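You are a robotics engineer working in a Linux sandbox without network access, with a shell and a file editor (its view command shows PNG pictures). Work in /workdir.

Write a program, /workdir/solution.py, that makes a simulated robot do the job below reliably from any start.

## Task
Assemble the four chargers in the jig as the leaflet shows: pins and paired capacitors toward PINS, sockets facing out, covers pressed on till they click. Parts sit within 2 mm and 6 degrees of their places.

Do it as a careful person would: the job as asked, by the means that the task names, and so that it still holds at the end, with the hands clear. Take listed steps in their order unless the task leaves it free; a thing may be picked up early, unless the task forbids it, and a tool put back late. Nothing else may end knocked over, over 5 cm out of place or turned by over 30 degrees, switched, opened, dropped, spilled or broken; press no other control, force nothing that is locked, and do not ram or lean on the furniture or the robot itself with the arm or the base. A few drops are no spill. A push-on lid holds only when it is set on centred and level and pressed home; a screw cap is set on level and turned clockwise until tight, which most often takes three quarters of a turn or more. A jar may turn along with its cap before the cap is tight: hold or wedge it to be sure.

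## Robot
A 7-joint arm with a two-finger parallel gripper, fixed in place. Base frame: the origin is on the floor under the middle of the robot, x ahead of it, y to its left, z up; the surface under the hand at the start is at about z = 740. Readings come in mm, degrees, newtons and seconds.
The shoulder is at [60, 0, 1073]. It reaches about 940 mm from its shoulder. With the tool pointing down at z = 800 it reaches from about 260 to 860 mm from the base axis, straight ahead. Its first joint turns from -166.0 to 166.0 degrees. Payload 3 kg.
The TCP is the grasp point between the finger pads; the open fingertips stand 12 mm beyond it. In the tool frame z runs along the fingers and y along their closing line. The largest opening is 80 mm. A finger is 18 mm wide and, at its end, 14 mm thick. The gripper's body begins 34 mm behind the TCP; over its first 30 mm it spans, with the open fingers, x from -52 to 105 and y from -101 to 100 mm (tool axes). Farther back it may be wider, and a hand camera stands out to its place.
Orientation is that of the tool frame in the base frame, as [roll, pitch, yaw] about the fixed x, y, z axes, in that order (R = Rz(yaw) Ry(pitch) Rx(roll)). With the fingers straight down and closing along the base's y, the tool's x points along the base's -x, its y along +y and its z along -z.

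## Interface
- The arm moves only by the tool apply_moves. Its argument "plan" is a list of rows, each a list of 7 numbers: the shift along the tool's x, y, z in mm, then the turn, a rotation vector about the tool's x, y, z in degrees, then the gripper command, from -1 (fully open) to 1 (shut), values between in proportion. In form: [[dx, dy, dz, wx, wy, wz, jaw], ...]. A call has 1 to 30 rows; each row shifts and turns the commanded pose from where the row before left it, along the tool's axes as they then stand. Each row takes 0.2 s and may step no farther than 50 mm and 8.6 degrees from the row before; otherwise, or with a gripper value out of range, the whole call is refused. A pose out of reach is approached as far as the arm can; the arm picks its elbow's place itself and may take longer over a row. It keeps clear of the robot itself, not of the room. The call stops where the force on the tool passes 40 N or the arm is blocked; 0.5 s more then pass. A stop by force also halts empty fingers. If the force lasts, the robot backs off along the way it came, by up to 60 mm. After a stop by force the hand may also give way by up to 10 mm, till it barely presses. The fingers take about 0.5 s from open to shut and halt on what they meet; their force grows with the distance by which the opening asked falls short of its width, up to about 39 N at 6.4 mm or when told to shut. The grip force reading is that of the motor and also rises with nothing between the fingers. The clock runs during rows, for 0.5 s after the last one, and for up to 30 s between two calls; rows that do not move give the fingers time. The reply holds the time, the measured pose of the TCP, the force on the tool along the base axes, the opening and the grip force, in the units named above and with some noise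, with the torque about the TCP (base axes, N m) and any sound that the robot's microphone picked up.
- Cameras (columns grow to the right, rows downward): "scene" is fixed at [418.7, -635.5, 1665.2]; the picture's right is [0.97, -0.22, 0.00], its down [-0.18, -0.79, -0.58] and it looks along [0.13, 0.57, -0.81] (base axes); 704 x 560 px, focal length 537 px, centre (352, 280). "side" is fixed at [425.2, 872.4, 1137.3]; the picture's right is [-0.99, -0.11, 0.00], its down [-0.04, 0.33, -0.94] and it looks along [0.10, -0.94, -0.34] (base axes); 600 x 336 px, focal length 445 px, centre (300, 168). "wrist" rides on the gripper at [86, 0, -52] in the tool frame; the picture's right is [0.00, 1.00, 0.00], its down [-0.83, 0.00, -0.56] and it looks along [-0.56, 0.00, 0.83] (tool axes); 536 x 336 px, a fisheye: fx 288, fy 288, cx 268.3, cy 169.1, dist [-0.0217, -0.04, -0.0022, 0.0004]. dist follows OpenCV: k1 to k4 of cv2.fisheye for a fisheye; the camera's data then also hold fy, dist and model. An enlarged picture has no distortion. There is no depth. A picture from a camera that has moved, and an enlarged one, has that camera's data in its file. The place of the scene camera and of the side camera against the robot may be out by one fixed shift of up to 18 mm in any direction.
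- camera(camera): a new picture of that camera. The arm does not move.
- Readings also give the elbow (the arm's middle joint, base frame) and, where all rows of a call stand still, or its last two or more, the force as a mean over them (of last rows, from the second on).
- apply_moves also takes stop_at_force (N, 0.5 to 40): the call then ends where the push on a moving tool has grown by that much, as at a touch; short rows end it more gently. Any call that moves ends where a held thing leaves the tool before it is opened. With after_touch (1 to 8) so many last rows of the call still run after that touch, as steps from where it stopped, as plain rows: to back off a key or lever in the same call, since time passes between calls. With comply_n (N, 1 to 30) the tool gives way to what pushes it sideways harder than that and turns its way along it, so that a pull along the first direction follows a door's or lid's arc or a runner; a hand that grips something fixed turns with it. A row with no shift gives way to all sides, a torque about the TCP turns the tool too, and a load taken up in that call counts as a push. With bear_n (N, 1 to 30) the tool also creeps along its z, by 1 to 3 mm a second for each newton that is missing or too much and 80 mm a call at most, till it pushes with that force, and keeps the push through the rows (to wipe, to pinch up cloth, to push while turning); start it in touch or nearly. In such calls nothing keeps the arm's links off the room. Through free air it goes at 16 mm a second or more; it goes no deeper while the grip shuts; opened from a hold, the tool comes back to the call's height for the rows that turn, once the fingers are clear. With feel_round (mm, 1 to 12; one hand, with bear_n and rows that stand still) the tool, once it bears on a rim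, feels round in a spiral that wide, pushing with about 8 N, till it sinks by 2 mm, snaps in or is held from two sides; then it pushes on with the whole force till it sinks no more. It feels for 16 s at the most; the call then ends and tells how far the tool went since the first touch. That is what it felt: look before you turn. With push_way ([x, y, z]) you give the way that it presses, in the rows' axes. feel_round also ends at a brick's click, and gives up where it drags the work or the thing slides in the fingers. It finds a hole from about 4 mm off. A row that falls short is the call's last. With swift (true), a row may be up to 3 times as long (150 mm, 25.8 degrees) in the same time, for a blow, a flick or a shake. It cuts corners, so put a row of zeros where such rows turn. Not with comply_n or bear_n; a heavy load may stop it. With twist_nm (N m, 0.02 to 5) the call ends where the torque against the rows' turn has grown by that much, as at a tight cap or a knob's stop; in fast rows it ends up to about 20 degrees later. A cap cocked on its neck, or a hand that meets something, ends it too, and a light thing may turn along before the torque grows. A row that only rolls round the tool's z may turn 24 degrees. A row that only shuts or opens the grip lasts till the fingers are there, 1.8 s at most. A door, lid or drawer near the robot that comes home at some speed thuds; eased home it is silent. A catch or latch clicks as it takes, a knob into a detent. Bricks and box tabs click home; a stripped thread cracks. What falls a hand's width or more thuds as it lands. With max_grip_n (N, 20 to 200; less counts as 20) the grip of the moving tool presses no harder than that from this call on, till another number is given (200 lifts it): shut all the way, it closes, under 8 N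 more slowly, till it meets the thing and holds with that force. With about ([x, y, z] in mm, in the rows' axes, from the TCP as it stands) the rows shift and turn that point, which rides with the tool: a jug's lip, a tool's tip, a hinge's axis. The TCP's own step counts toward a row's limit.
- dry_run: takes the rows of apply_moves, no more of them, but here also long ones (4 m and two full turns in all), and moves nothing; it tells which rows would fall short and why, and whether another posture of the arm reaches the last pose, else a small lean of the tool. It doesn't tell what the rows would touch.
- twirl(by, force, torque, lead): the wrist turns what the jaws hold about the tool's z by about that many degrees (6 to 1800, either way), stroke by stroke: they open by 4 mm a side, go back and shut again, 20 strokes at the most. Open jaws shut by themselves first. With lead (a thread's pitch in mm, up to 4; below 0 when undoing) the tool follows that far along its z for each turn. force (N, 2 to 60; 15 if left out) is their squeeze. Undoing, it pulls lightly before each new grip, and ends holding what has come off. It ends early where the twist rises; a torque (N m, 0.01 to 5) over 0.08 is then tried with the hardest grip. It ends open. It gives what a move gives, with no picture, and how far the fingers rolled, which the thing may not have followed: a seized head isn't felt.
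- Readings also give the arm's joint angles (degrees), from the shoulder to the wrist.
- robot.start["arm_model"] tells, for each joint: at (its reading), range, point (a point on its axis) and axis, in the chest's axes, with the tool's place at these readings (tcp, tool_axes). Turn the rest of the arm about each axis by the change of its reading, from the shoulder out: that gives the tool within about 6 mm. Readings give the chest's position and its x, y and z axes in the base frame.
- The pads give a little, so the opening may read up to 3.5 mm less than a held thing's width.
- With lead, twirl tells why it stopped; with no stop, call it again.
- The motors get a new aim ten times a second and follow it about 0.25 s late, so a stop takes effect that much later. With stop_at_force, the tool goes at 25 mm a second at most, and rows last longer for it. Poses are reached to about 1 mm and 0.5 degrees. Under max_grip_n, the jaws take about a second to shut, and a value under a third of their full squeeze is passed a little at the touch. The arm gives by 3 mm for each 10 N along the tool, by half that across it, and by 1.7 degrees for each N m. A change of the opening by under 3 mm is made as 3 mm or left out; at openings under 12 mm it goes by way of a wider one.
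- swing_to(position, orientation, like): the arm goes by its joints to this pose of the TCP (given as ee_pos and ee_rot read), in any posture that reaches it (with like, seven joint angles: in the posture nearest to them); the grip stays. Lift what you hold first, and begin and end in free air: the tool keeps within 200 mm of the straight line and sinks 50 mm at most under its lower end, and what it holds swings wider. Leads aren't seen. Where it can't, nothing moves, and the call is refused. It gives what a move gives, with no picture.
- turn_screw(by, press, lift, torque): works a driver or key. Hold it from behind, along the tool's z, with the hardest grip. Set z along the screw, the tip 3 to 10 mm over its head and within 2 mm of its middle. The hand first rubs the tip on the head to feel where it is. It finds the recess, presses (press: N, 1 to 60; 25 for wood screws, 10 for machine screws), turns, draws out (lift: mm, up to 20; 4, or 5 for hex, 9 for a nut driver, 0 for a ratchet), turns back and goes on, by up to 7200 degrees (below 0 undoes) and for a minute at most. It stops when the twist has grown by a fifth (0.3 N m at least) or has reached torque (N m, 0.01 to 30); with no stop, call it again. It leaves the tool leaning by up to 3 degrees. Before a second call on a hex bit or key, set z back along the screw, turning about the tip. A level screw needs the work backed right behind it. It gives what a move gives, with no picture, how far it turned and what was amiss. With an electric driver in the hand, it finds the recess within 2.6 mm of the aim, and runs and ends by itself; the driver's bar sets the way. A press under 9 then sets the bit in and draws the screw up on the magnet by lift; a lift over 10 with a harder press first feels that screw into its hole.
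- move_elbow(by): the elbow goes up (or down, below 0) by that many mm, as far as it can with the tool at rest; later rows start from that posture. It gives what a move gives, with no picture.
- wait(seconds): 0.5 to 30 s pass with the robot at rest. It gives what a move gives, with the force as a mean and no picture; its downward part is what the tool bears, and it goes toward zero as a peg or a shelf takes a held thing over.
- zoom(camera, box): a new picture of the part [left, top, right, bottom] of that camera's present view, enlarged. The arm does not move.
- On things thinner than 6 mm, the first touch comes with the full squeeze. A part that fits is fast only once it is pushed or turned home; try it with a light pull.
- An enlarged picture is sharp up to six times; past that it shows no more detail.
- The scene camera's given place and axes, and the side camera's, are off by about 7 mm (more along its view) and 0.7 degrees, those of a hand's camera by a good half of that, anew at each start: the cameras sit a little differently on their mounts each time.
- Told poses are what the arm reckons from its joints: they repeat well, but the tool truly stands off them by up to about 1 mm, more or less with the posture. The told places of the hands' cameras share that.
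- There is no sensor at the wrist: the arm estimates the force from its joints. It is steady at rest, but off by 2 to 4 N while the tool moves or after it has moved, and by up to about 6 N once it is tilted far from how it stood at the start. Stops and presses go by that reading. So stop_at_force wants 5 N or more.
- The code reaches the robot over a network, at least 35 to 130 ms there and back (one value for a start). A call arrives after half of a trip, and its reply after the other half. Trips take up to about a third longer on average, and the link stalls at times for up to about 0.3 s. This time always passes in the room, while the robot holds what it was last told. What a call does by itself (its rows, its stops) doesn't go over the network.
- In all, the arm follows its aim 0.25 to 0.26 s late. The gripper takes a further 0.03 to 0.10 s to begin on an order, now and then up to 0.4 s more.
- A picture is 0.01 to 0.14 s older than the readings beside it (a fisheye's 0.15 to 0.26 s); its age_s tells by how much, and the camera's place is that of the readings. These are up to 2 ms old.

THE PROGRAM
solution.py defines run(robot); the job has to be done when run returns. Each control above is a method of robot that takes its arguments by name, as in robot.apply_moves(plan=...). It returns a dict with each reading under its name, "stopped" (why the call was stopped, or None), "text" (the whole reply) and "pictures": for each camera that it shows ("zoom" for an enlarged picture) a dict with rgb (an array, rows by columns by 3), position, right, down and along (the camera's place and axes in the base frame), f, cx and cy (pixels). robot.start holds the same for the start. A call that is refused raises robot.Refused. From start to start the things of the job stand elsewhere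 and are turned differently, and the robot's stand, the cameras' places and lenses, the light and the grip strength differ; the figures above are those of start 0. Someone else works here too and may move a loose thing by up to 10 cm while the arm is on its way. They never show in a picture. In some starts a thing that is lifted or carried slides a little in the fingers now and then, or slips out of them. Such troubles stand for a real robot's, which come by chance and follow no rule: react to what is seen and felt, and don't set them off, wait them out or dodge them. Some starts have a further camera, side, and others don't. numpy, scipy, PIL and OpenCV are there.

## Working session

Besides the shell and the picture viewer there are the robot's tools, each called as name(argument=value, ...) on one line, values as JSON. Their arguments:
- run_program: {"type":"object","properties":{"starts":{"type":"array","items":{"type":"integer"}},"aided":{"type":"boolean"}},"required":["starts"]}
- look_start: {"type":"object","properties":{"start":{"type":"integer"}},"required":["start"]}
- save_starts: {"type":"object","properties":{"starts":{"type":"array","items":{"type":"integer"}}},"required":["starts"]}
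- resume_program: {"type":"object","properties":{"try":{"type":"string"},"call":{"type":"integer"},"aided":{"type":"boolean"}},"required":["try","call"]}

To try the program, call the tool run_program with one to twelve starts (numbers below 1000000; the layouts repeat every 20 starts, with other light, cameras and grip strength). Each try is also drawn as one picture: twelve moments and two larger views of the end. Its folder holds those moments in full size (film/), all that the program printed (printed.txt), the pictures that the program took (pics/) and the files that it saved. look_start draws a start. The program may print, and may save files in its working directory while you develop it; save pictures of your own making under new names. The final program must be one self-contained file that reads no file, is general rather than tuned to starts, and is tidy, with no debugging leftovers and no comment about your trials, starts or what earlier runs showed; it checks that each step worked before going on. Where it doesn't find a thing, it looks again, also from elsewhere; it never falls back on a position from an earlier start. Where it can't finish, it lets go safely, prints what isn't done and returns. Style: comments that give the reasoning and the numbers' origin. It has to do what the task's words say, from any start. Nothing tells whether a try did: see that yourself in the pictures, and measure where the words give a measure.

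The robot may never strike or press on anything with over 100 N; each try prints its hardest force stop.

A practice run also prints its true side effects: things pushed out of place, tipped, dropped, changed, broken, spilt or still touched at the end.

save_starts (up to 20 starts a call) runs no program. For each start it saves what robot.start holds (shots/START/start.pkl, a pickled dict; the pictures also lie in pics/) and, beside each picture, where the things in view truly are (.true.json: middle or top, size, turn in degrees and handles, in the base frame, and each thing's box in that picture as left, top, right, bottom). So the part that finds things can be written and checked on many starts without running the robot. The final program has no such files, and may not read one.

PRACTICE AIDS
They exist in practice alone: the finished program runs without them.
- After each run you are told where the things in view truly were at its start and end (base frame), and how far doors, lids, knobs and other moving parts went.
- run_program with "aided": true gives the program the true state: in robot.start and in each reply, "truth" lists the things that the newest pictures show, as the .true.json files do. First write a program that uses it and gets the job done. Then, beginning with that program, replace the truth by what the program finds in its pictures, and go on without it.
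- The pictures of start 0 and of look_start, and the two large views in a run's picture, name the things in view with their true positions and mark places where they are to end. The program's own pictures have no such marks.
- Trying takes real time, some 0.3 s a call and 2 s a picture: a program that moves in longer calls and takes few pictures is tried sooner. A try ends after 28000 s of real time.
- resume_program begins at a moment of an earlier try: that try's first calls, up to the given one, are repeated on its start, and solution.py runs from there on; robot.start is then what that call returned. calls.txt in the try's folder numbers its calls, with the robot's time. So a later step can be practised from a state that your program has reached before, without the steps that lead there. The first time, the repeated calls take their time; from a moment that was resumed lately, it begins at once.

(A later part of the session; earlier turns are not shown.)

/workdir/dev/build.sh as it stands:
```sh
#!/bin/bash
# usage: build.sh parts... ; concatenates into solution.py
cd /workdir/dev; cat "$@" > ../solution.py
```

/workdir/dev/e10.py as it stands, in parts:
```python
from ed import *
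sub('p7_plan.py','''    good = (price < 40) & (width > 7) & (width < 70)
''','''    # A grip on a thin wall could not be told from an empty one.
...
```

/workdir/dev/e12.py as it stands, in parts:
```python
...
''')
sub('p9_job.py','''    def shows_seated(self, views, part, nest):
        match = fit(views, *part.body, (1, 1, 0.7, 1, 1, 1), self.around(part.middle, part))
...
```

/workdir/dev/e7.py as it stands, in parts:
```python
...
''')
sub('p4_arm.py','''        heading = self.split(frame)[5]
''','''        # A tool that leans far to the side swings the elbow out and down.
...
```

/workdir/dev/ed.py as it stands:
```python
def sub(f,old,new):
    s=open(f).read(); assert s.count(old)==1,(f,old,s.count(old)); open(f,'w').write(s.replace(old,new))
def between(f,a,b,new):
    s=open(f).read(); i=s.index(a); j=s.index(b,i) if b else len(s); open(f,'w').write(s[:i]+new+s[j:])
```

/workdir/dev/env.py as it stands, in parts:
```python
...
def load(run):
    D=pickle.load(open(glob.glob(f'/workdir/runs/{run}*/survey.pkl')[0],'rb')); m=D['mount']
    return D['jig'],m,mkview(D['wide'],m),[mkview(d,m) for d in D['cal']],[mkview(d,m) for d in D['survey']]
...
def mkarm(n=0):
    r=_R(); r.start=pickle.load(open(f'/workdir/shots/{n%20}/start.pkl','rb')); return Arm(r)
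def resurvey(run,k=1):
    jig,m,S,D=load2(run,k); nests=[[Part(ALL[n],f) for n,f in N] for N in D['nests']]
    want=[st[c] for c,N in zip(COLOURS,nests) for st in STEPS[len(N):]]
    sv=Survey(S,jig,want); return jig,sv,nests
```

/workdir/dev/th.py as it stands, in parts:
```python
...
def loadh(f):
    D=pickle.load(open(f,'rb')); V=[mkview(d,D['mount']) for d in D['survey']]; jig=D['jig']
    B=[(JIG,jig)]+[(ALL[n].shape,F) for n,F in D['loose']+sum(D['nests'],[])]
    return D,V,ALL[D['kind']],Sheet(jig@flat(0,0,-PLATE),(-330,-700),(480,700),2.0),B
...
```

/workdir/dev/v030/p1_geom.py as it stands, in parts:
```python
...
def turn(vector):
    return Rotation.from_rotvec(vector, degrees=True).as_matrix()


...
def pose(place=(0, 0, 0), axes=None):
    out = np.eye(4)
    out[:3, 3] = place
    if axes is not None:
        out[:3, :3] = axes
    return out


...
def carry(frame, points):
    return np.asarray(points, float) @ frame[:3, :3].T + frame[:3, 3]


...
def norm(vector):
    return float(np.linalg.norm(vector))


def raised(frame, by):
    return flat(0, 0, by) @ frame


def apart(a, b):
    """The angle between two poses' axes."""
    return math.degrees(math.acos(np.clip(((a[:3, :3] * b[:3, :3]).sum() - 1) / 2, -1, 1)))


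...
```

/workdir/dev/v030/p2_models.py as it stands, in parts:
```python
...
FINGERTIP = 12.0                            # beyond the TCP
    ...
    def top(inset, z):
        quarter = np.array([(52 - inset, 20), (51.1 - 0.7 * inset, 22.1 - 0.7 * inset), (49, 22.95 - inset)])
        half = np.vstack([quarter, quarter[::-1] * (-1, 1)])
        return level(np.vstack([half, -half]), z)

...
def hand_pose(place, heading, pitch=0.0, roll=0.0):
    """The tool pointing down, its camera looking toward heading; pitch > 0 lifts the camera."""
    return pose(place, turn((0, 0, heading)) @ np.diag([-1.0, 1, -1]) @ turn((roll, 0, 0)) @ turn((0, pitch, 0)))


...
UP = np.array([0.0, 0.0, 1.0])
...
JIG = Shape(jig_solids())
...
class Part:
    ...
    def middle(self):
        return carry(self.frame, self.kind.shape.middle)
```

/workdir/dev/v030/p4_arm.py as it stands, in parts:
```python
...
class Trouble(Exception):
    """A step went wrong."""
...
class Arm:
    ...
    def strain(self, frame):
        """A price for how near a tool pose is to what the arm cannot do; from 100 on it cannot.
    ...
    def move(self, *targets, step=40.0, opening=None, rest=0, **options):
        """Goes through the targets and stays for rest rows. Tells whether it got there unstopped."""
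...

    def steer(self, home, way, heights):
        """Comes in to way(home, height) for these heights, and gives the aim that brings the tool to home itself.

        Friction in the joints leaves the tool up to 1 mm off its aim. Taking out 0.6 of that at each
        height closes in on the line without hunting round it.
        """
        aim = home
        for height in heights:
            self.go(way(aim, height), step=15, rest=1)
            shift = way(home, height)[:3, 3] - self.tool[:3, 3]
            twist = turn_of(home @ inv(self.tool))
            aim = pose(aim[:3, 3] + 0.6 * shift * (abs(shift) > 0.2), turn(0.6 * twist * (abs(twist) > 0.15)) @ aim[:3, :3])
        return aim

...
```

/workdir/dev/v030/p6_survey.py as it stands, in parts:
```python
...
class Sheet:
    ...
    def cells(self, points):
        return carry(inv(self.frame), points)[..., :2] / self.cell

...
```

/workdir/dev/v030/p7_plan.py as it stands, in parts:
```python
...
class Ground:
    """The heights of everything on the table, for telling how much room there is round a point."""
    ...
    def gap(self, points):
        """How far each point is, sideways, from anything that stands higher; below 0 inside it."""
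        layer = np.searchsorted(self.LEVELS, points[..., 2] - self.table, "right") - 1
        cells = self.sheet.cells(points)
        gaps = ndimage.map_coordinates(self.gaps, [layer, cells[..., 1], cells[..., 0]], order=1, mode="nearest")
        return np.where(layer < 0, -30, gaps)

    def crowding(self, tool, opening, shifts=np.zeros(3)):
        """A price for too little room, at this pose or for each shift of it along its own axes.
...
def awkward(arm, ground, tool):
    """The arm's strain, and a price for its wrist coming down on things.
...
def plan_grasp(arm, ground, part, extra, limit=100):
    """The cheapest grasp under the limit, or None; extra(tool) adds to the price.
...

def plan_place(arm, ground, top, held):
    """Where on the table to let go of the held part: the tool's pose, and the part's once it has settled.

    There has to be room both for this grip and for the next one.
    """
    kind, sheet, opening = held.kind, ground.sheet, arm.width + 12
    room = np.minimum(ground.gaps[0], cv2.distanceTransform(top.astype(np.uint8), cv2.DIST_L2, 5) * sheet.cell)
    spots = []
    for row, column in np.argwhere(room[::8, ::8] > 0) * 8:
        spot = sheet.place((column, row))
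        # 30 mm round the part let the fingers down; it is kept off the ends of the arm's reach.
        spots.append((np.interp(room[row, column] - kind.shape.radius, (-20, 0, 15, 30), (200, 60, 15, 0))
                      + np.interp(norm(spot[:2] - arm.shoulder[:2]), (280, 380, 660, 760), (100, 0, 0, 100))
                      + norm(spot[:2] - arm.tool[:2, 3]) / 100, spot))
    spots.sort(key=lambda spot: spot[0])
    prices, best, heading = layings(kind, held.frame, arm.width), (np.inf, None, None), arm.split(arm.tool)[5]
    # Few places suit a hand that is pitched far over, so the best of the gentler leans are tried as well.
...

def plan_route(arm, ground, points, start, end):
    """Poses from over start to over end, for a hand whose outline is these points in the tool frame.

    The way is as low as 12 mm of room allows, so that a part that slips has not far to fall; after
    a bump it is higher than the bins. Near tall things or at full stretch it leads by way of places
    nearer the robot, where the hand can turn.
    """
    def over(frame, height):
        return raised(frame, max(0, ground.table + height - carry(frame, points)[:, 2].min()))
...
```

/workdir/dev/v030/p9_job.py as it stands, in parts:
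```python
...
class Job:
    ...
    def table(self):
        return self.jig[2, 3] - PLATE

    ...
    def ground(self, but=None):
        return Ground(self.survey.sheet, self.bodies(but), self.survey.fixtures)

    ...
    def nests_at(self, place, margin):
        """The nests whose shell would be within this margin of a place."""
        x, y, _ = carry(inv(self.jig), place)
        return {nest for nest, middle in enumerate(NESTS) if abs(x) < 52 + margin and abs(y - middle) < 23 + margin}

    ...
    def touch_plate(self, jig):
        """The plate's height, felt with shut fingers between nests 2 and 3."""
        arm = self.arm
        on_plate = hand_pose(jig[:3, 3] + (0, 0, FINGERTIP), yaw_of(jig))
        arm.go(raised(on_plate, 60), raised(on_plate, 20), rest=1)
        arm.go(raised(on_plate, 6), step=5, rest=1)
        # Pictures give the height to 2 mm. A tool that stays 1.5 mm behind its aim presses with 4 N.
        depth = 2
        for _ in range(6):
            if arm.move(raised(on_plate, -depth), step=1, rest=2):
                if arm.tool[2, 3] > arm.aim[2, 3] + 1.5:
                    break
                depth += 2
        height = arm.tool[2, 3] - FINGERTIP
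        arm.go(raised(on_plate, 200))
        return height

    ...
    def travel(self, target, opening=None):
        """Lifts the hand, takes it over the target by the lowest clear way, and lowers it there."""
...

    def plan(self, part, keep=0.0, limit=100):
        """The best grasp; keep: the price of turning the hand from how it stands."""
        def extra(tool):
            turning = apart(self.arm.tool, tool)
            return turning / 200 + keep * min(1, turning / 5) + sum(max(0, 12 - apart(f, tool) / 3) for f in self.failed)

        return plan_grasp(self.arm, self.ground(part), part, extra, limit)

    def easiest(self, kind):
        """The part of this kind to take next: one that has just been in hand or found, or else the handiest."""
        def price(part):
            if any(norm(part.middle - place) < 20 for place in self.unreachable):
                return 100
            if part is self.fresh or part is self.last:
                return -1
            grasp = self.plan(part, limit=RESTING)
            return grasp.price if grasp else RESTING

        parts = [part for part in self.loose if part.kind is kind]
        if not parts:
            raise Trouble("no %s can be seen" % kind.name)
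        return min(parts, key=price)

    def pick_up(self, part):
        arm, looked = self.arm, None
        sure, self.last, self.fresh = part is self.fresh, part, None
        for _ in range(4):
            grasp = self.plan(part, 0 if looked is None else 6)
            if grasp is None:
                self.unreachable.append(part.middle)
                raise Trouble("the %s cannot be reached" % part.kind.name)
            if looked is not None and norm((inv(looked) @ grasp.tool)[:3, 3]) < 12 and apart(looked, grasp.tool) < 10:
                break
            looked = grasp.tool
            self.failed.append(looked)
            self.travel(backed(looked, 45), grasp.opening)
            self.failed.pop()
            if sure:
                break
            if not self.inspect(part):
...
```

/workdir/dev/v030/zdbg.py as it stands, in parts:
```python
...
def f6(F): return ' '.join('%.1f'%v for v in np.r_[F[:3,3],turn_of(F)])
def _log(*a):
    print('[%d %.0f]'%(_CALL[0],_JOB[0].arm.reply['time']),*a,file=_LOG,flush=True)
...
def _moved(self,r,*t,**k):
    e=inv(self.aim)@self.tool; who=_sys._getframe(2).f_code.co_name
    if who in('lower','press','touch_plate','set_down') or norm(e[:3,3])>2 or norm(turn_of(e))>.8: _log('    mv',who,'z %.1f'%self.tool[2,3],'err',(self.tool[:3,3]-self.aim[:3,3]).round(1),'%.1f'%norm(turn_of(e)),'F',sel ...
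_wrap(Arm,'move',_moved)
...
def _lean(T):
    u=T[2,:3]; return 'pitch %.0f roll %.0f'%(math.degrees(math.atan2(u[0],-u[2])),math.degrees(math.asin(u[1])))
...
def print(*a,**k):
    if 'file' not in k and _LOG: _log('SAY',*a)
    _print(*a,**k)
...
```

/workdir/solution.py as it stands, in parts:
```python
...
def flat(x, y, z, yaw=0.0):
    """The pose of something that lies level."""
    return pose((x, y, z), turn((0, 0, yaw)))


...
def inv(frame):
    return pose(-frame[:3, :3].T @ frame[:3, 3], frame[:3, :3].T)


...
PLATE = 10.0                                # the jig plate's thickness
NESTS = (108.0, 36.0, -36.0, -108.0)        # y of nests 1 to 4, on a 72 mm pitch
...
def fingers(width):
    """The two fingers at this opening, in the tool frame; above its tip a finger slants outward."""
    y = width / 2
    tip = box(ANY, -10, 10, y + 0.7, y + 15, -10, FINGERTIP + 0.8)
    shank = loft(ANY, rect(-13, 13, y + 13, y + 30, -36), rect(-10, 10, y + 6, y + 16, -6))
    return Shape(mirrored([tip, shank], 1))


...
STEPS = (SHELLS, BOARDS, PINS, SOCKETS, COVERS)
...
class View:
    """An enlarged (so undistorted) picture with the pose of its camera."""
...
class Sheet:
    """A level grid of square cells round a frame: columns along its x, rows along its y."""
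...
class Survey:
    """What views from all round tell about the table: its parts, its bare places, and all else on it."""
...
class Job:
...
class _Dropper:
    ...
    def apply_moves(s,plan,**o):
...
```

View /workdir/pics/a.png

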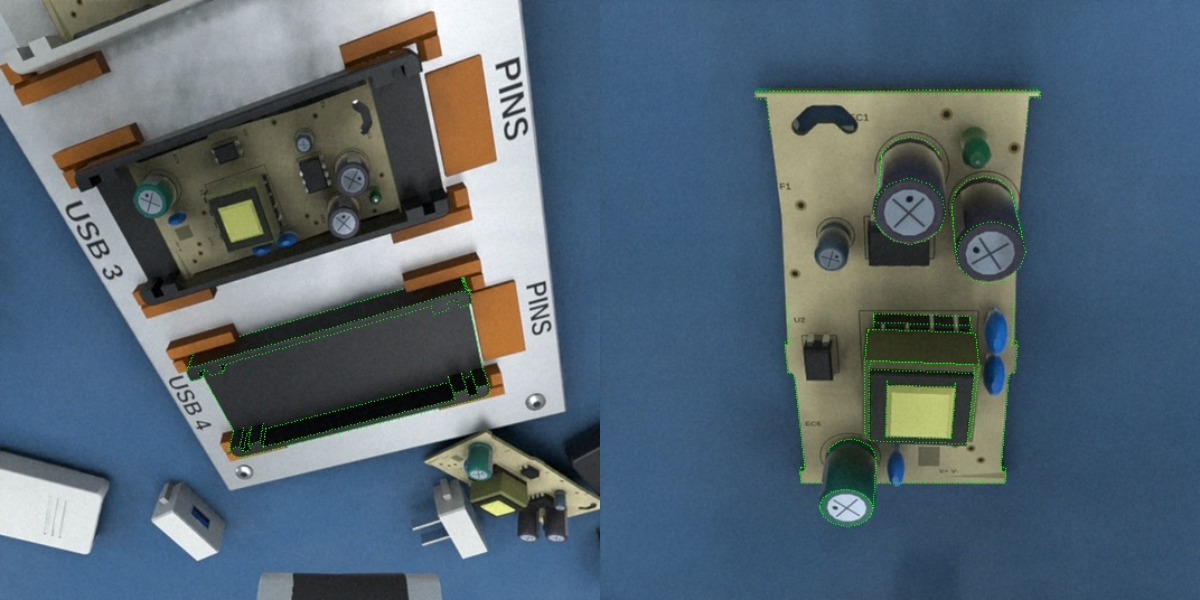

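```bash
cd /workdir/dev; cat > e13.py <<'EOF'
from ed import *
sub('p7_plan.py','''def plan_place(arm, ground, top, held):''','''def free_room(ground, top):
    """How far each cell is from the nearest thing or edge of the table."""
    return np.minimum(ground.gaps[0], cv2.distanceTransform(top.astype(np.uint8), cv2.DIST_L2, 5) * ground.sheet.cell)


def plan_place(arm, ground, top, held):''')
sub('p7_plan.py','''    kind, sheet, opening = held.kind, ground.sheet, arm.width + 12
    room = np.minimum(ground.gaps[0], cv2.distanceTransform(top.astype(np.uint8), cv2.DIST_L2, 5) * sheet.cell)
    spots = []
''','''    kind, sheet, opening = held.kind, ground.sheet, arm.width + 12
    room, spots = free_room(ground, top), []
''')
sub('p7_plan.py','''def plan_route(''','''def plan_drag(arm, ground, top, part, extra):
    """For a part that no grasp will do for: the shut fingers' pose on its top, and the shift to slide it by."""
    room, surface = free_room(ground, top), carry(part.frame, part.kind.skin)

    def worth(shift):
        """A price for what is in the part's way, and for its ending near other things or far from mid-reach."""
        end = part.middle + shift
        swept = surface[::7] + 2 * UP + np.linspace(0.1, 1, 10)[:, None, None] * shift
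        spare = ndimage.map_coordinates(room, ground.sheet.cells([end]).T[::-1], order=1)[0] - part.kind.shape.radius
        return (500 * (ground.gap(swept) < -2).mean() + np.interp(spare, (-100, 15), (40, 0))
                + abs(norm(end[:2] - arm.shoulder[:2]) - 520) / 8 + norm(shift) / 12)

    shifts = [turn(yaw * UP)[:, 0] * length for yaw in range(0, 360, 15) for length in (50, 90)]
    peaks = surface[surface[:, 2] > surface[:, 2].max() - 1]
    best = (np.inf, None, None)
    for cost, shift in sorted(((worth(shift), shift) for shift in shifts), key=lambda way: way[0])[:8]:
        for peak, heading, pitch in itertools.product(peaks[::1 + len(peaks) // 60], range(0, 360, 30), (0, 20, 35, 45)):
            # A pitched hand presses with the edge of its fingertips, 9 mm off their middle.
            tool = hand_pose(peak, heading, pitch) @ pose((9 * (pitch > 0), 0, -FINGERTIP))
            # Pressed far from its middle, the part would turn rather than slide.
            price = norm(peak[:2] - part.middle[:2]) / 5 + pitch / 10 + extra(tool)
            if cost + price < best[0]:
                price += max(awkward(arm, ground, t) + ground.crowding(t, 0) for t in (tool, pose(shift) @ tool))
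            if price < 100 and cost + price < best[0]:
                best = cost + price, tool, shift
    return best[1:]


def plan_route(''')
sub('p9_job.py','''    def plan(self, part, keep=0.0, limit=100):
        """The best grasp; keep: the price of turning the hand from how it stands."""
        def extra(tool):
            turning = apart(self.arm.tool, tool)
            return turning / 200 + keep * min(1, turning / 5) + sum(max(0, 12 - apart(f, tool) / 3) for f in self.failed)

        return plan_grasp(self.arm, self.ground(part), part, extra, limit)
''','''    def reluctance(self, tool, keep=0.0):
        """A price for repeating what has failed; keep: that of turning the hand from how it stands."""
        turning = apart(self.arm.tool, tool)
        return turning / 200 + keep * min(1, turning / 5) + sum(max(0, 12 - apart(f, tool) / 3) for f in self.failed)

    def plan(self, part, keep=0.0, limit=100):
        return plan_grasp(self.arm, self.ground(part), part, functools.partial(self.reluctance, keep=keep), limit)

    def drag(self, part):
        """Slides a part toward a better place, under the shut fingertips."""
        arm = self.arm
        tool, shift = plan_drag(arm, self.ground(part), self.survey.top, part, self.reluctance)
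        if tool is None:
            return
        self.failed.append(tool)
        self.shaken |= self.nests_at(part.middle, 60)
        self.travel(raised(tool, 20), 0)
        if not arm.move(raised(tool, -6), step=3, rest=1, stop_at_force=7):
            # An aim 2 mm under the touch presses with about 6 N.
            pressing = raised(arm.aim, -2)
            arm.move(pressing, pose(shift) @ pressing, step=5, rest=1, stop_at_force=20)
            part.frame = pose((arm.tool - tool)[:3, 3] * (0.8, 0.8, 0)) @ part.frame
''')
sub('p9_job.py','''                self.unreachable.append(part.middle)
                raise Trouble("the %s cannot be reached" % part.kind.name)''','''                self.unreachable.append(part.middle)
                self.drag(part)
                raise Trouble("the %s could not be gripped where it lay" % part.kind.name)''')
open('zdbg.py','a').write('''_pd=plan_drag
def plan_drag(*a):
    t=_time.time(); r=_pd(*a); _log('SAY DRAG',None if r[0] is None else (r[0][:3,3].round(),_lean(r[0]),r[1].round()),'%.0fs'%(_time.time()-t)); return r
''')
sub('zdbg.py',"'touch_plate','set_down')","'touch_plate','set_down','drag')")
EOF
python3 e13.py; cat > t25.py <<'EOF'
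from th import *
import env
arm=mkarm(19)
jig,sv,nests=resurvey('031_start179',2); p=sv.parts[0]
g=Ground(sv.sheet,[(JIG,jig)]+[q.body for q in sum(nests,[])],sv.fixtures)
t=time.time(); tool,sh=plan_drag(arm,g,sv.top,p,lambda t:0); print(p.middle,f6(tool),tool[:3,2],sh,arm.strain(tool),time.time()-t)
arm=mkarm(3)
jig,sv,nests=resurvey('031_start163',1)
D,V,kind,sheet,B=loadh('/workdir/runs/031_start163/hunt16.pkl'); p=Part(kind,D['found']); g=Ground(sheet,B,sv.fixtures)
t=time.time(); tool,sh=plan_drag(arm,g,sv.top,p,lambda t:0); print(p.middle,f6(tool),tool[:3,2],sh,arm.strain(tool),time.time()-t)
EOF
python3 t25.py
```

```text
[904.54 226.27 747.15] [880.68, 218.34, 768.99, 151.23, -40.52, 62.64] [ 0.61 -0.35 -0.71] [-86.93 -23.29   0.  ] 1.8316533133118762 19.054767608642578
[601.27  82.91 766.26] [606.74, 68.76, 795.57, 0.0, 180.0, 0.0] [ 0.  0. -1.] [-50.   0.   0.] 0.0 1.5884647369384766
```

```bash
cd /workdir/dev; ./build.sh p[1-9]_*.py zdbg.py; cat > zres.py <<'EOF'

# ---- resume from a saved state (development only) ----
_ALL={k.name:k for st in STEPS for k in st.values()}
def _mkview(d,mount):
    v=View.__new__(View); v.rgb=cv2.imdecode(d['rgb'],1); v.f=d['f']; v.centre=d['centre']; v.told=d['told']; v.frame=v.told@mount
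    v.soft=cv2.GaussianBlur(v.rgb.astype(np.float32),(0,0),0.8); v.hand=(fingers(d.get('width',0)),d['tool']); return v
_lr=Job.look_round
def _restore(s):
    import base64,zlib
    D,S=_pk.loads(zlib.decompress(base64.b64decode(_BLOB)))
    s.jig=D['jig']; s.arm.mount=D['mount']; s.arm.opening=0
    for N in D['nests']:
        n=int(np.argmin([abs(carry(inv(s.jig),N[0][1][:3,3])[1]-y) for y in NESTS])); s.nests[n]={_ALL[k].role:Part(_ALL[k],F) for k,F in N}
    s.loose=[Part(_ALL[k],F) for k,F in D['loose']]
    sv=Survey.__new__(Survey); sv.sheet=Sheet(s.jig@flat(0,0,-PLATE),(-330,-700),(480,700),2.0); sv.fixtures,sv.top=S; s.survey=sv
    s.lost.append(Part(_ALL[D['kind']],D['at']))
    def once(s): Job.look_round=_lr
    Job.look_round=once
Job.find_jig=_restore
EOF
cat > mkres.py <<'EOF'
# usage: mkres.py run huntNo  -> appends the state blob to solution.py
from th import *
import base64,zlib
run,n=sys.argv[1:3]; D=pickle.load(open(glob.glob(f'/workdir/runs/{run}*/hunt{n}.pkl')[0],'rb')); D.pop('survey')
jig,sv,nests=resurvey(run,1)
open('/workdir/solution.py','a').write('_BLOB=%r\n'%base64.b64encode(zlib.compress(pickle.dumps((D,(sv.fixtures,sv.top))))))
EOF
sed -i 's/nests=\[\[Part(ALL\[n\],f) for n,f in N\] for N in D\[.nests.\]\]$/nests=([[Part(ALL[n],f) for n,f in N] for N in D["nests"]]+[[]]*4)[:4]/' env.py; grep -n 'def resurvey' -A3 env.py
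```

```text
37:def resurvey(run,k=1):
38-    jig,m,S,D=load2(run,k); nests=([[Part(ALL[n],f) for n,f in N] for N in D["nests"]]+[[]]*4)[:4]
39-    want=[st[c] for c,N in zip(COLOURS,nests) for st in STEPS[len(N):]]
40-    sv=Survey(S,jig,want); return jig,sv,nests
```

run_program(starts=[199,191,193,195])

```text
start 199: the program crashed; ended at 1435 s after 657 calls; force stops 0; side effects: none; picture: runs/032_start199/film.png
truly, at the start (base frame, mm): white lower shell middle [421.0, 664.0, 747.0], turned 131.0 degrees; charger board middle [219.0, 567.0, 749.0], turned -49.0 degrees; flat pin block middle [628.0, 617.0, 749.0], turned -67.0 degrees; white socket block middle [562.0, 691.0, 749.0], turned -29.0 degrees; white lower shell middle [283.0, 520.0, 747.0], turned -29.0 degrees; charger board middle [734.0, 7.0, 749.0], turned -58.0 degrees; flat pin block middle [784.0, 277.0, 749.0], turned 113.0 degrees; white socket block middle [331.0, 456.0, 749.0], turned 134.0 degrees; black lower shell middle [202.0, 699.0, 747.0], turned 84.0 degrees; charger board middle [331.0, 790.0, 749.0], turned -76.0 degrees; round pin block middle [529.0, 612.0, 749.0], turned 130.0 degrees; black socket block middle [681.0, 481.0, 749.0], turned 32.0 degrees; black lower shell middle [320.0, 377.0, 747.0], turned -137.0 degrees; charger board middle [806.0, 149.0, 749.0], turned 177.0 degrees; round pin block middle [601.0, 553.0, 749.0], turned -36.0 degrees; black socket block middle [429.0, 233.0, 749.0], turned -144.0 degrees
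truly, at the end (base frame, mm): white lower shell middle [469.0, 451.0, 757.0], turned -45.0 degrees; charger board middle [469.0, 451.0, 761.0], turned -45.0 degrees; flat pin block middle [557.0, 439.0, 762.0], turned -45.0 degrees; white socket block middle [487.0, 369.0, 762.0], turned 135.0 degrees; white lower shell middle [519.0, 401.0, 757.0], turned -45.0 degrees; charger board middle [519.0, 401.0, 761.0], turned -45.0 degrees; flat pin block middle [506.0, 489.0, 762.0], turned -45.0 degrees; white socket block middle [436.0, 419.0, 762.0], turned 135.0 degrees; black lower shell middle [570.0, 350.0, 757.0], turned 135.0 degrees; charger board middle [620.0, 298.0, 761.0], turned -45.0 degrees; round pin block middle [666.0, 343.0, 762.0], turned -45.0 degrees; black socket block middle [538.0, 318.0, 762.0], turned 135.0 degrees; black lower shell middle [621.0, 298.0, 757.0], turned 135.0 degrees; charger board middle [570.0, 350.0, 761.0], turned -45.0 degrees; round pin block middle [615.0, 396.0, 762.0], turned -45.0 degrees; black socket block middle [588.0, 266.0, 762.0], turned 135.0 degrees
Setback: the arm was stopped: stopped in row 8: the held thing left the tool; the commanded pose is now the measured one.
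Setback: the arm was stopped: stopped in row 4: the held thing left the tool; the commanded pose is now the measured one.
Setback: the black cover could not be gripped where it lay.
Setback: the black cover could not be gripped where it lay.
Setback: the black cover could not be gripped where it lay.
Setback: the black cover could not be gripped where it lay.
Setback: the black cover could not be gripped where it lay.
Setback: the black cover could not be gripped where it lay.
Nest 1: assembled.
Nest 2: assembled.
Nest 3: assembled.
Nest 4: not done, it lacks black cover.
Traceback (most recent call last):
  File "solution.py", line 2044, in run
    job.work()
    ~~~~~~~~^^
  File "solution.py", line 2021, in work
    self.add(*step)
    ~~~~~~~~^^^^^^^
  File "solution.py", line 2078, in g
    if before: before(self,*a,**k)
               ~~~~~~^^^^^^^^^^^^^
  File "solution.py", line 2108, in _add
    if _GO[k,n]>ABORT: _log('SAY ABORT'); raise SystemError('dev abort')
                                          ^^^^^^^^^^^^^^^^^^^^^^^^^^^^^^
SystemError: dev abort

start 191: the program ran to its end; ended at 1062 s after 609 calls; force stops 0; side effects: none; picture: runs/032_start191/film.png
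truly, at the start (base frame, mm): white lower shell middle [596.0, -336.0, 747.0], turned -121.0 degrees; charger board middle [701.0, -117.0, 749.0], turned 9.0 degrees; flat pin block middle [585.0, -517.0, 749.0], turned -87.0 degrees; white socket block middle [517.0, -216.0, 749.0], turned 148.0 degrees; white lower shell middle [607.0, -78.0, 747.0], turned -36.0 degrees; charger board middle [51.0, -617.0, 749.0], turned -132.0 degrees; flat pin block middle [344.0, -376.0, 749.0], turned 136.0 degrees; white socket block middle [394.0, -632.0, 749.0], turned 71.0 degrees; black lower shell middle [708.0, -450.0, 747.0], turned -48.0 degrees; charger board middle [783.0, -251.0, 749.0], turned -40.0 degrees; round pin block middle [491.0, -656.0, 749.0], turned 128.0 degrees; black socket block middle [308.0, -413.0, 749.0], turned -22.0 degrees; black lower shell middle [695.0, -310.0, 747.0], turned -125.0 degrees; charger board middle [234.0, -754.0, 749.0], turned 0.0 degrees; round pin block middle [562.0, -606.0, 749.0], turned -103.0 degrees; black socket block middle [384.0, -264.0, 749.0], turned -158.0 degrees
truly, at the end (base frame, mm): white lower shell middle [436.0, -413.0, 757.0], turned -135.0 degrees; charger board middle [436.0, -412.0, 761.0], turned -135.0 degrees; flat pin block middle [524.0, -400.0, 762.0], turned -135.0 degrees; white socket block middle [404.0, -381.0, 762.0], turned 45.0 degrees; white lower shell middle [486.0, -363.0, 757.0], turned -135.0 degrees; charger board middle [487.0, -362.0, 761.0], turned -135.0 degrees; flat pin block middle [474.0, -450.0, 762.0], turned -135.0 degrees; white socket block middle [454.0, -331.0, 762.0], turned 45.0 degrees; black lower shell middle [334.0, -515.0, 757.0], turned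 -135.0 degrees; charger board middle [333.0, -515.0, 761.0], turned -135.0 degrees; round pin block middle [379.0, -560.0, 762.0], turned -135.0 degrees; black socket block middle [301.0, -483.0, 762.0], turned 45.0 degrees; black lower shell middle [385.0, -464.0, 757.0], turned -135.0 degrees; charger board middle [385.0, -464.0, 761.0], turned -135.0 degrees; round pin block middle [431.0, -509.0, 762.0], turned -135.0 degrees; black socket block middle [353.0, -432.0, 762.0], turned 45.0 degrees
Setback: the arm was stopped: stopped in row 3: the held thing left the tool; the commanded pose is now the measured one.
Nest 1: assembled.
Nest 2: assembled.
Nest 3: assembled.
Nest 4: assembled.

start 193: the program ran to its end; ended at 855 s after 532 calls; force stops 0; side effects: none; picture: runs/032_start193/film.png
truly, at the start (base frame, mm): white lower shell middle [555.0, 156.0, 747.0], turned -89.0 degrees; charger board middle [433.0, 119.0, 749.0], turned -53.0 degrees; flat pin block middle [459.0, -36.0, 749.0], turned -13.0 degrees; white socket block middle [755.0, 8.0, 749.0], turned -99.0 degrees; white lower shell middle [480.0, 416.0, 747.0], turned -77.0 degrees; charger board middle [437.0, -444.0, 749.0], turned -101.0 degrees; flat pin block middle [781.0, -237.0, 749.0], turned -114.0 degrees; white socket block middle [629.0, -297.0, 749.0], turned -171.0 degrees; black lower shell middle [773.0, 120.0, 747.0], turned -68.0 degrees; charger board middle [754.0, 308.0, 749.0], turned -83.0 degrees; round pin block middle [729.0, -73.0, 749.0], turned -24.0 degrees; black socket block middle [741.0, 231.0, 749.0], turned -88.0 degrees; black lower shell middle [630.0, 286.0, 747.0], turned -72.0 degrees; charger board middle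 [683.0, -445.0, 749.0], turned 139.0 degrees; round pin block middle [815.0, -105.0, 749.0], turned -54.0 degrees; black socket block middle [706.0, -4.0, 749.0], turned -164.0 degrees
truly, at the end (base frame, mm): white lower shell middle [600.0, -34.0, 757.0], turned -90.0 degrees; charger board middle [601.0, -177.0, 761.0], turned -90.0 degrees; flat pin block middle [654.0, -34.0, 762.0], turned -90.0 degrees; white socket block middle [554.0, 39.0, 762.0], turned 90.0 degrees; white lower shell middle [600.0, 39.0, 757.0], turned 90.0 degrees; charger board middle [600.0, -34.0, 761.0], turned -90.0 degrees; flat pin block middle [653.0, 39.0, 762.0], turned -90.0 degrees; white socket block middle [555.0, -34.0, 762.0], turned 90.0 degrees; black lower shell middle [600.0, -177.0, 757.0], turned -90.0 degrees; charger board middle [600.0, 39.0, 761.0], turned -90.0 degrees; round pin block middle [665.0, -178.0, 762.0], turned -90.0 degrees; black socket block middle [555.0, -106.0, 762.0], turned 90.0 degrees; black lower shell middle [601.0, -106.0, 757.0], turned -90.0 degrees; charger board middle [600.0, -107.0, 761.0], turned -90.0 degrees; round pin block middle [665.0, -106.0, 762.0], turned -90.0 degrees; black socket block middle [555.0, -177.0, 762.0], turned 90.0 degrees
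Setback: the black cover is not where it was.
Nest 1: assembled.
Nest 2: assembled.
Nest 3: assembled.
Nest 4: assembled.

start 195: the program ran to its end; ended at 989 s after 598 calls; force stops 0; side effects: none; picture: runs/032_start195/film.png
truly, at the start (base frame, mm): white lower shell middle [494.0, 28.0, 747.0], turned 106.0 degrees; charger board middle [676.0, 246.0, 749.0], turned 63.0 degrees; flat pin block middle [474.0, -87.0, 749.0], turned 158.0 degrees; white socket block middle [837.0, -250.0, 749.0], turned 94.0 degrees; white lower shell middle [502.0, 166.0, 747.0], turned 118.0 degrees; charger board middle [505.0, -545.0, 749.0], turned -79.0 degrees; flat pin block middle [789.0, -225.0, 749.0], turned -103.0 degrees; white socket block middle [596.0, -420.0, 749.0], turned -35.0 degrees; black lower shell middle [730.0, -34.0, 747.0], turned 19.0 degrees; charger board middle [749.0, 106.0, 749.0], turned -4.0 degrees; round pin block middle [803.0, -156.0, 749.0], turned 172.0 degrees; black socket block middle [620.0, -368.0, 749.0], turned 34.0 degrees; black lower shell middle [642.0, 101.0, 747.0], turned -67.0 degrees; charger board middle [711.0, -563.0, 749.0], turned -84.0 degrees; round pin block middle [720.0, -187.0, 749.0], turned 107.0 degrees; black socket block middle [820.0, 120.0, 749.0], turned 19.0 degrees
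truly, at the end (base frame, mm): white lower shell middle [600.0, -134.0, 757.0], turned 90.0 degrees; charger board middle [601.0, -134.0, 761.0], turned -90.0 degrees; flat pin block middle [654.0, -134.0, 762.0], turned -90.0 degrees; white socket block middle [555.0, -134.0, 762.0], turned 90.0 degrees; white lower shell middle [600.0, -62.0, 757.0], turned 90.0 degrees; charger board middle [600.0, -62.0, 761.0], turned -90.0 degrees; flat pin block middle [654.0, -62.0, 762.0], turned -90.0 degrees; white socket block middle [555.0, -62.0, 762.0], turned 90.0 degrees; black lower shell middle [600.0, -278.0, 757.0], turned 90.0 degrees; charger board middle [601.0, -207.0, 761.0], turned -90.0 degrees; round pin block middle [664.0, -278.0, 762.0], turned -90.0 degrees; black socket block middle [555.0, -206.0, 762.0], turned 90.0 degrees; black lower shell middle [600.0, -206.0, 757.0], turned -90.0 degrees; charger board middle [600.0, -278.0, 761.0], turned -90.0 degrees; round pin block middle [665.0, -206.0, 762.0], turned -90.0 degrees; black socket block middle [555.0, -277.0, 762.0], turned 90.0 degrees
Nest 1: assembled.
Nest 2: assembled.
Nest 3: assembled.
Nest 4: assembled.
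```

```bash
cd /workdir/dev; grep -A45 -m1 '==  black cover 4' /workdir/runs/032_start199/log.txt | cut -c1-170
```

```text
[576 1002] ==  black cover 4
[576 1002] SAY DRAG (array([885., 208., 768.]), 'pitch 45 roll 0', array([-87., -23.,   0.])) 41s
[578 1038]   ! stopped in row 10: the force on the tool changed by as much as was asked; the commanded po   0.0 [885. 209. 769.]
[578 1041]     mv drag z 768.8 err [0. 0. 0.] 0.0 F [-0.1, -1.4, 0.8] 0.0
[579 1046]     mv drag z 766.2 err [ 0.2 -0.  -0.6] 0.0 F [1.9, -3.1, -1.1] 0.0
[579 1046] SAY Setback: the black cover could not be gripped where it lay.
[589 1073] HUNT 3 black cover 4 views ('off', array([68., 17., -3.]), 'up', array([-0., -0.,  1.]), '0.71') 104s
[589 1073] ==  black cover 4
[589 1073] SAY DRAG (array([902., 224., 769.]), 'pitch 35 roll 0', array([-50.,   0.,   0.])) 54s
[591 1105]   ! stopped in row 10: the force on the tool changed by as much as was asked; the commanded po   0.0 [904. 224. 769.]
[591 1108]     mv drag z 769.0 err [0. 0. 0.] 0.0 F [0.2, -2.9, 0.4] 0.0
[592 1111]     mv drag z 766.5 err [ 0.1 -0.1 -0.5] 0.0 F [0.6, -3.2, -1.0] 0.0
[592 1111] SAY Setback: the black cover could not be gripped where it lay.
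[602 1137] HUNT 4 black cover 4 views ('off', array([35.,  1., -3.]), 'up', array([-0.  , -0.01,  1.  ]), '0.73') 29s
[602 1137] ==  black cover 4
[602 1137] SAY DRAG (array([882., 194., 768.]), 'pitch 20 roll 0', array([-87., -23.,   0.])) 58s
[604 1169]   ! stopped in row 9: the force on the tool changed by as much as was asked; the commanded pos   0.0 [882. 194. 768.]
[604 1172]     mv drag z 768.4 err [0. 0. 0.] 0.0 F [-0.1, -4.0, 1.0] 0.0
[605 1177]     mv drag z 766.2 err [ 0.  -0.6 -0.2] 0.4 F [1.7, -2.8, 0.2] 0.0
[605 1177] SAY Setback: the black cover could not be gripped where it lay.
[615 1204] HUNT 5 black cover 4 views ('off', array([68., 20., -4.]), 'up', array([ 0.01, -0.02,  1.  ]), '0.75') 97s
[615 1204] ==  black cover 4
[615 1204] SAY DRAG (array([903., 231., 769.]), 'pitch 35 roll 0', array([-50.,   0.,   0.])) 48s
[617 1237]   ! stopped in row 9: the force on the tool changed by as much as was asked; the commanded pos   0.0 [902. 231. 769.]
[617 1239]     mv drag z 768.7 err [0. 0. 0.] 0.0 F [-0.3, -4.5, 0.7] 0.0
[618 1243]     mv drag z 766.4 err [ 0.3 -0.6 -0.3] 0.1 F [0.3, -3.2, -0.5] 0.0
[618 1243] SAY Setback: the black cover could not be gripped where it lay.
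[628 1268] HUNT 6 black cover 4 views ('off', array([32.,  1., -3.]), 'up', array([0.  , 0.01, 1.  ]), '0.72') 22s
[628 1268] ==  black cover 4
[628 1268] SAY DRAG (array([870., 222., 769.]), 'pitch 35 roll 0', array([-87., -23.,   0.])) 33s
[630 1301]   ! stopped in row 10: the force on the tool changed by as much as was asked; the commanded po   0.0 [870. 222. 769.]
[630 1304]     mv drag z 768.8 err [0. 0. 0.] 0.0 F [0.8, -2.1, 0.8] 0.0
[631 1309]     mv drag z 766.4 err [-0.1 -0.3 -0.4] 0.0 F [0.8, -2.9, 0.2] 0.0
[631 1309] SAY Setback: the black cover could not be gripped where it lay.
[641 1336] HUNT 7 black cover 4 views ('off', array([70., 19., -4.]), 'up', array([ 0.  , -0.02,  1.  ]), '0.72') 85s
[641 1336] ==  black cover 4
[641 1336] SAY DRAG (array([875., 227., 768.]), 'pitch 20 roll 0', array([-87., -23.,   0.])) 56s
[643 1368]   ! stopped in row 10: the force on the tool changed by as much as was asked; the commanded po   0.0 [876. 227. 768.]
[643 1371]     mv drag z 768.4 err [0. 0. 0.] 0.0 F [-1.5, -2.9, 0.6] 0.0
[644 1376]     mv drag z 766.4 err [0.  0.2 0. ] 0.1 F [-0.6, -3.4, 0.1] 0.0
[644 1376] SAY Setback: the black cover could not be gripped where it lay.
[654 1400] HUNT 8 black cover 4 views ('off', array([69., 19., -4.]), 'up', array([ 0.01, -0.02,  1.  ]), '0.74') 66s
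[654 1400] ==  black cover 4
[654 1400] SAY ABORT
[657 1435] SAY Nest 1: assembled.
[657 1435] SAY Nest 2: assembled.
```

```bash
cd /workdir/dev; cat > e14.py <<'EOF'
from ed import *
sub('p4_arm.py','''    def steer(self''','''    def bear_down(self, tool):
        """Aims ever lower under this pose till the tool stays 1.5 mm behind, so presses with 4 N; tells if it does."""
        depth = 2
        for _ in range(6):
            if self.move(raised(tool, -depth), step=1, rest=2):
                if self.tool[2, 3] > self.aim[2, 3] + 1.5:
                    return True
                depth += 2
        return False

    def steer(self''')
between('p9_job.py','''        # Pictures give the height to 2 mm.''','''        height = arm.tool[2, 3] - FINGERTIP''','''        if not arm.bear_down(on_plate):
            raise Trouble("the jig's plate was not felt")
''')
between('p9_job.py','''        self.travel(raised(tool, 20), 0)''','''    def easiest''','''        self.travel(raised(tool, 15), 0)
        if arm.bear_down(tool):
            # The pads grip the part better than the part grips the table; 1 mm more keeps them on it.
            pressing = raised(arm.aim, -1)
            arm.move(pressing, pose(shift) @ pressing, step=5, rest=1, stop_at_force=20)
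            part.frame = pose((arm.tool - tool)[:3, 3] * (0.6, 0.6, 0)) @ part.frame

''')
sub('p7_plan.py','key=lambda way: way[0])[:8]','key=lambda way: way[0])[:5]')
sub('p7_plan.py','len(peaks) // 60','len(peaks) // 40')
sub('zdbg.py',"'touch_plate','set_down','drag')","'bear_down','set_down','drag')")
EOF
python3 e14.py; ./build.sh p[1-9]_*.py zdbg.py zres.py; python3 mkres.py 032_start199 3
```

```text
(no output)
```

resume_program(try="032_start199", call=575)

```text
start 199: the program crashed; ended at 1001 s after 0 calls; force stops 0; side effects: none; picture: runs/033_start199/film.png
truly, at the start (base frame, mm): white lower shell middle [421.0, 664.0, 747.0], turned 131.0 degrees; charger board middle [219.0, 567.0, 749.0], turned -49.0 degrees; flat pin block middle [628.0, 617.0, 749.0], turned -67.0 degrees; white socket block middle [562.0, 691.0, 749.0], turned -29.0 degrees; white lower shell middle [283.0, 520.0, 747.0], turned -29.0 degrees; charger board middle [734.0, 7.0, 749.0], turned -58.0 degrees; flat pin block middle [784.0, 277.0, 749.0], turned 113.0 degrees; white socket block middle [331.0, 456.0, 749.0], turned 134.0 degrees; black lower shell middle [202.0, 699.0, 747.0], turned 84.0 degrees; charger board middle [331.0, 790.0, 749.0], turned -76.0 degrees; round pin block middle [529.0, 612.0, 749.0], turned 130.0 degrees; black socket block middle [681.0, 481.0, 749.0], turned 32.0 degrees; black lower shell middle [320.0, 377.0, 747.0], turned -137.0 degrees; charger board middle [806.0, 149.0, 749.0], turned 177.0 degrees; round pin block middle [601.0, 553.0, 749.0], turned -36.0 degrees; black socket block middle [429.0, 233.0, 749.0], turned -144.0 degrees
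truly, at the end (base frame, mm): white lower shell middle [469.0, 451.0, 757.0], turned -45.0 degrees; charger board middle [469.0, 451.0, 761.0], turned -45.0 degrees; flat pin block middle [557.0, 439.0, 762.0], turned -45.0 degrees; white socket block middle [487.0, 369.0, 762.0], turned 135.0 degrees; white lower shell middle [519.0, 401.0, 757.0], turned -45.0 degrees; charger board middle [519.0, 401.0, 761.0], turned -45.0 degrees; flat pin block middle [506.0, 489.0, 762.0], turned -45.0 degrees; white socket block middle [436.0, 419.0, 762.0], turned 135.0 degrees; black lower shell middle [570.0, 350.0, 757.0], turned 135.0 degrees; charger board middle [620.0, 298.0, 761.0], turned -45.0 degrees; round pin block middle [666.0, 343.0, 762.0], turned -45.0 degrees; black socket block middle [538.0, 318.0, 762.0], turned 135.0 degrees; black lower shell middle [621.0, 298.0, 757.0], turned 135.0 degrees; charger board middle [570.0, 350.0, 761.0], turned -45.0 degrees; round pin block middle [615.0, 396.0, 762.0], turned -45.0 degrees; black socket block middle [588.0, 266.0, 762.0], turned 135.0 degrees
Traceback (most recent call last):
  File "solution.py", line 2047, in run
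    job = Job(robot)
  File "solution.py", line 2084, in g
    r=f(self,*a,**k)
  File "solution.py", line 1560, in __init__
    self.arm = Arm(robot)
               ~~~^^^^^^^
  File "solution.py", line 624, in __init__
    self.lens = robot.start["pictures"]["wrist"]
                ~~~~~~~~~~~~~~~~~~~~~~~^^^^^^^^^
KeyError: 'wrist'
```

```bash
cd /workdir/dev; cat >> zres.py <<'EOF'
_run0=run
def run(robot):
    class R:
        def __getattr__(s,k): return getattr(robot,k)
    r=R(); st=dict(robot.apply_moves(plan=[[0,0,0,0,0,0,1]])); st['pictures']=robot.camera(camera='wrist')['pictures']
    st.setdefault('chest position',[0,0,1073.]); st['arm_model']={'point':[None,_SH]}; r.start=st
    _run0(r)
EOF
cat >> mkres.py <<'EOF'
open('/workdir/solution.py','a').write('_SH=%r\n'%list(map(float,pickle.load(open('/workdir/shots/0/start.pkl','rb'))['arm_model']['point'][1])))
EOF
./build.sh p[1-9]_*.py zdbg.py zres.py; python3 mkres.py 032_start199 3; tail -1 ../solution.py
```

```text
_SH=[60.0, 0.0, 0.0]
```

resume_program(try="032_start199", call=575)

```text
start 199: the program crashed; ended at 1964 s after 376 calls; force stops 0; side effects: none; picture: runs/034_start199/film.png
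truly, at the start (base frame, mm): white lower shell middle [421.0, 664.0, 747.0], turned 131.0 degrees; charger board middle [219.0, 567.0, 749.0], turned -49.0 degrees; flat pin block middle [628.0, 617.0, 749.0], turned -67.0 degrees; white socket block middle [562.0, 691.0, 749.0], turned -29.0 degrees; white lower shell middle [283.0, 520.0, 747.0], turned -29.0 degrees; charger board middle [734.0, 7.0, 749.0], turned -58.0 degrees; flat pin block middle [784.0, 277.0, 749.0], turned 113.0 degrees; white socket block middle [331.0, 456.0, 749.0], turned 134.0 degrees; black lower shell middle [202.0, 699.0, 747.0], turned 84.0 degrees; charger board middle [331.0, 790.0, 749.0], turned -76.0 degrees; round pin block middle [529.0, 612.0, 749.0], turned 130.0 degrees; black socket block middle [681.0, 481.0, 749.0], turned 32.0 degrees; black lower shell middle [320.0, 377.0, 747.0], turned -137.0 degrees; charger board middle [806.0, 149.0, 749.0], turned 177.0 degrees; round pin block middle [601.0, 553.0, 749.0], turned -36.0 degrees; black socket block middle [429.0, 233.0, 749.0], turned -144.0 degrees
truly, at the end (base frame, mm): white lower shell middle [469.0, 451.0, 757.0], turned -45.0 degrees; flat pin block middle [557.0, 439.0, 762.0], turned -45.0 degrees; white socket block middle [487.0, 369.0, 762.0], turned 135.0 degrees; white lower shell middle [519.0, 401.0, 757.0], turned -45.0 degrees; flat pin block middle [506.0, 489.0, 762.0], turned -45.0 degrees; white socket block middle [436.0, 419.0, 762.0], turned 135.0 degrees; black lower shell middle [219.0, 729.0, 747.0], turned -13.0 degrees; charger board middle [620.0, 298.0, 761.0], turned -45.0 degrees; round pin block middle [666.0, 343.0, 762.0], turned -45.0 degrees; black socket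 block middle [229.0, 774.0, 752.0], turned -13.0 degrees; black lower shell middle [621.0, 298.0, 757.0], turned 135.0 degrees; round pin block middle [205.0, 666.0, 751.0], turned 167.0 degrees; black socket block middle [588.0, 266.0, 762.0], turned 135.0 degrees; white cover middle [519.0, 401.0, 768.0], turned -45.0 degrees; white cover middle [469.0, 451.0, 768.0], turned -45.0 degrees; black cover middle [219.0, 729.0, 758.0], turned 167.0 degrees
Setback: the black cover could not be gripped where it lay.
Setback: the black cover could not be gripped where it lay.
Setback: the black cover could not be gripped where it lay.
Setback: the black cover could not be gripped where it lay.
Setback: the black cover could not be gripped where it lay.
Setback: the black cover could not be gripped where it lay.
Nest 1: assembled.
Nest 2: assembled.
Nest 3: assembled.
Nest 4: not done, it lacks black cover.
Traceback (most recent call last):
  File "solution.py", line 2170, in run
    _run0(r)
    ~~~~~^^^
  File "solution.py", line 2049, in run
    job.work()
    ~~~~~~~~^^
  File "solution.py", line 2026, in work
    self.add(*step)
    ~~~~~~~~^^^^^^^
  File "solution.py", line 2083, in g
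    if before: before(self,*a,**k)
               ~~~~~~^^^^^^^^^^^^^
  File "solution.py", line 2113, in _add
    if _GO[k,n]>ABORT: _log('SAY ABORT'); raise SystemError('dev abort')
                                          ^^^^^^^^^^^^^^^^^^^^^^^^^^^^^^
SystemError: dev abort
```

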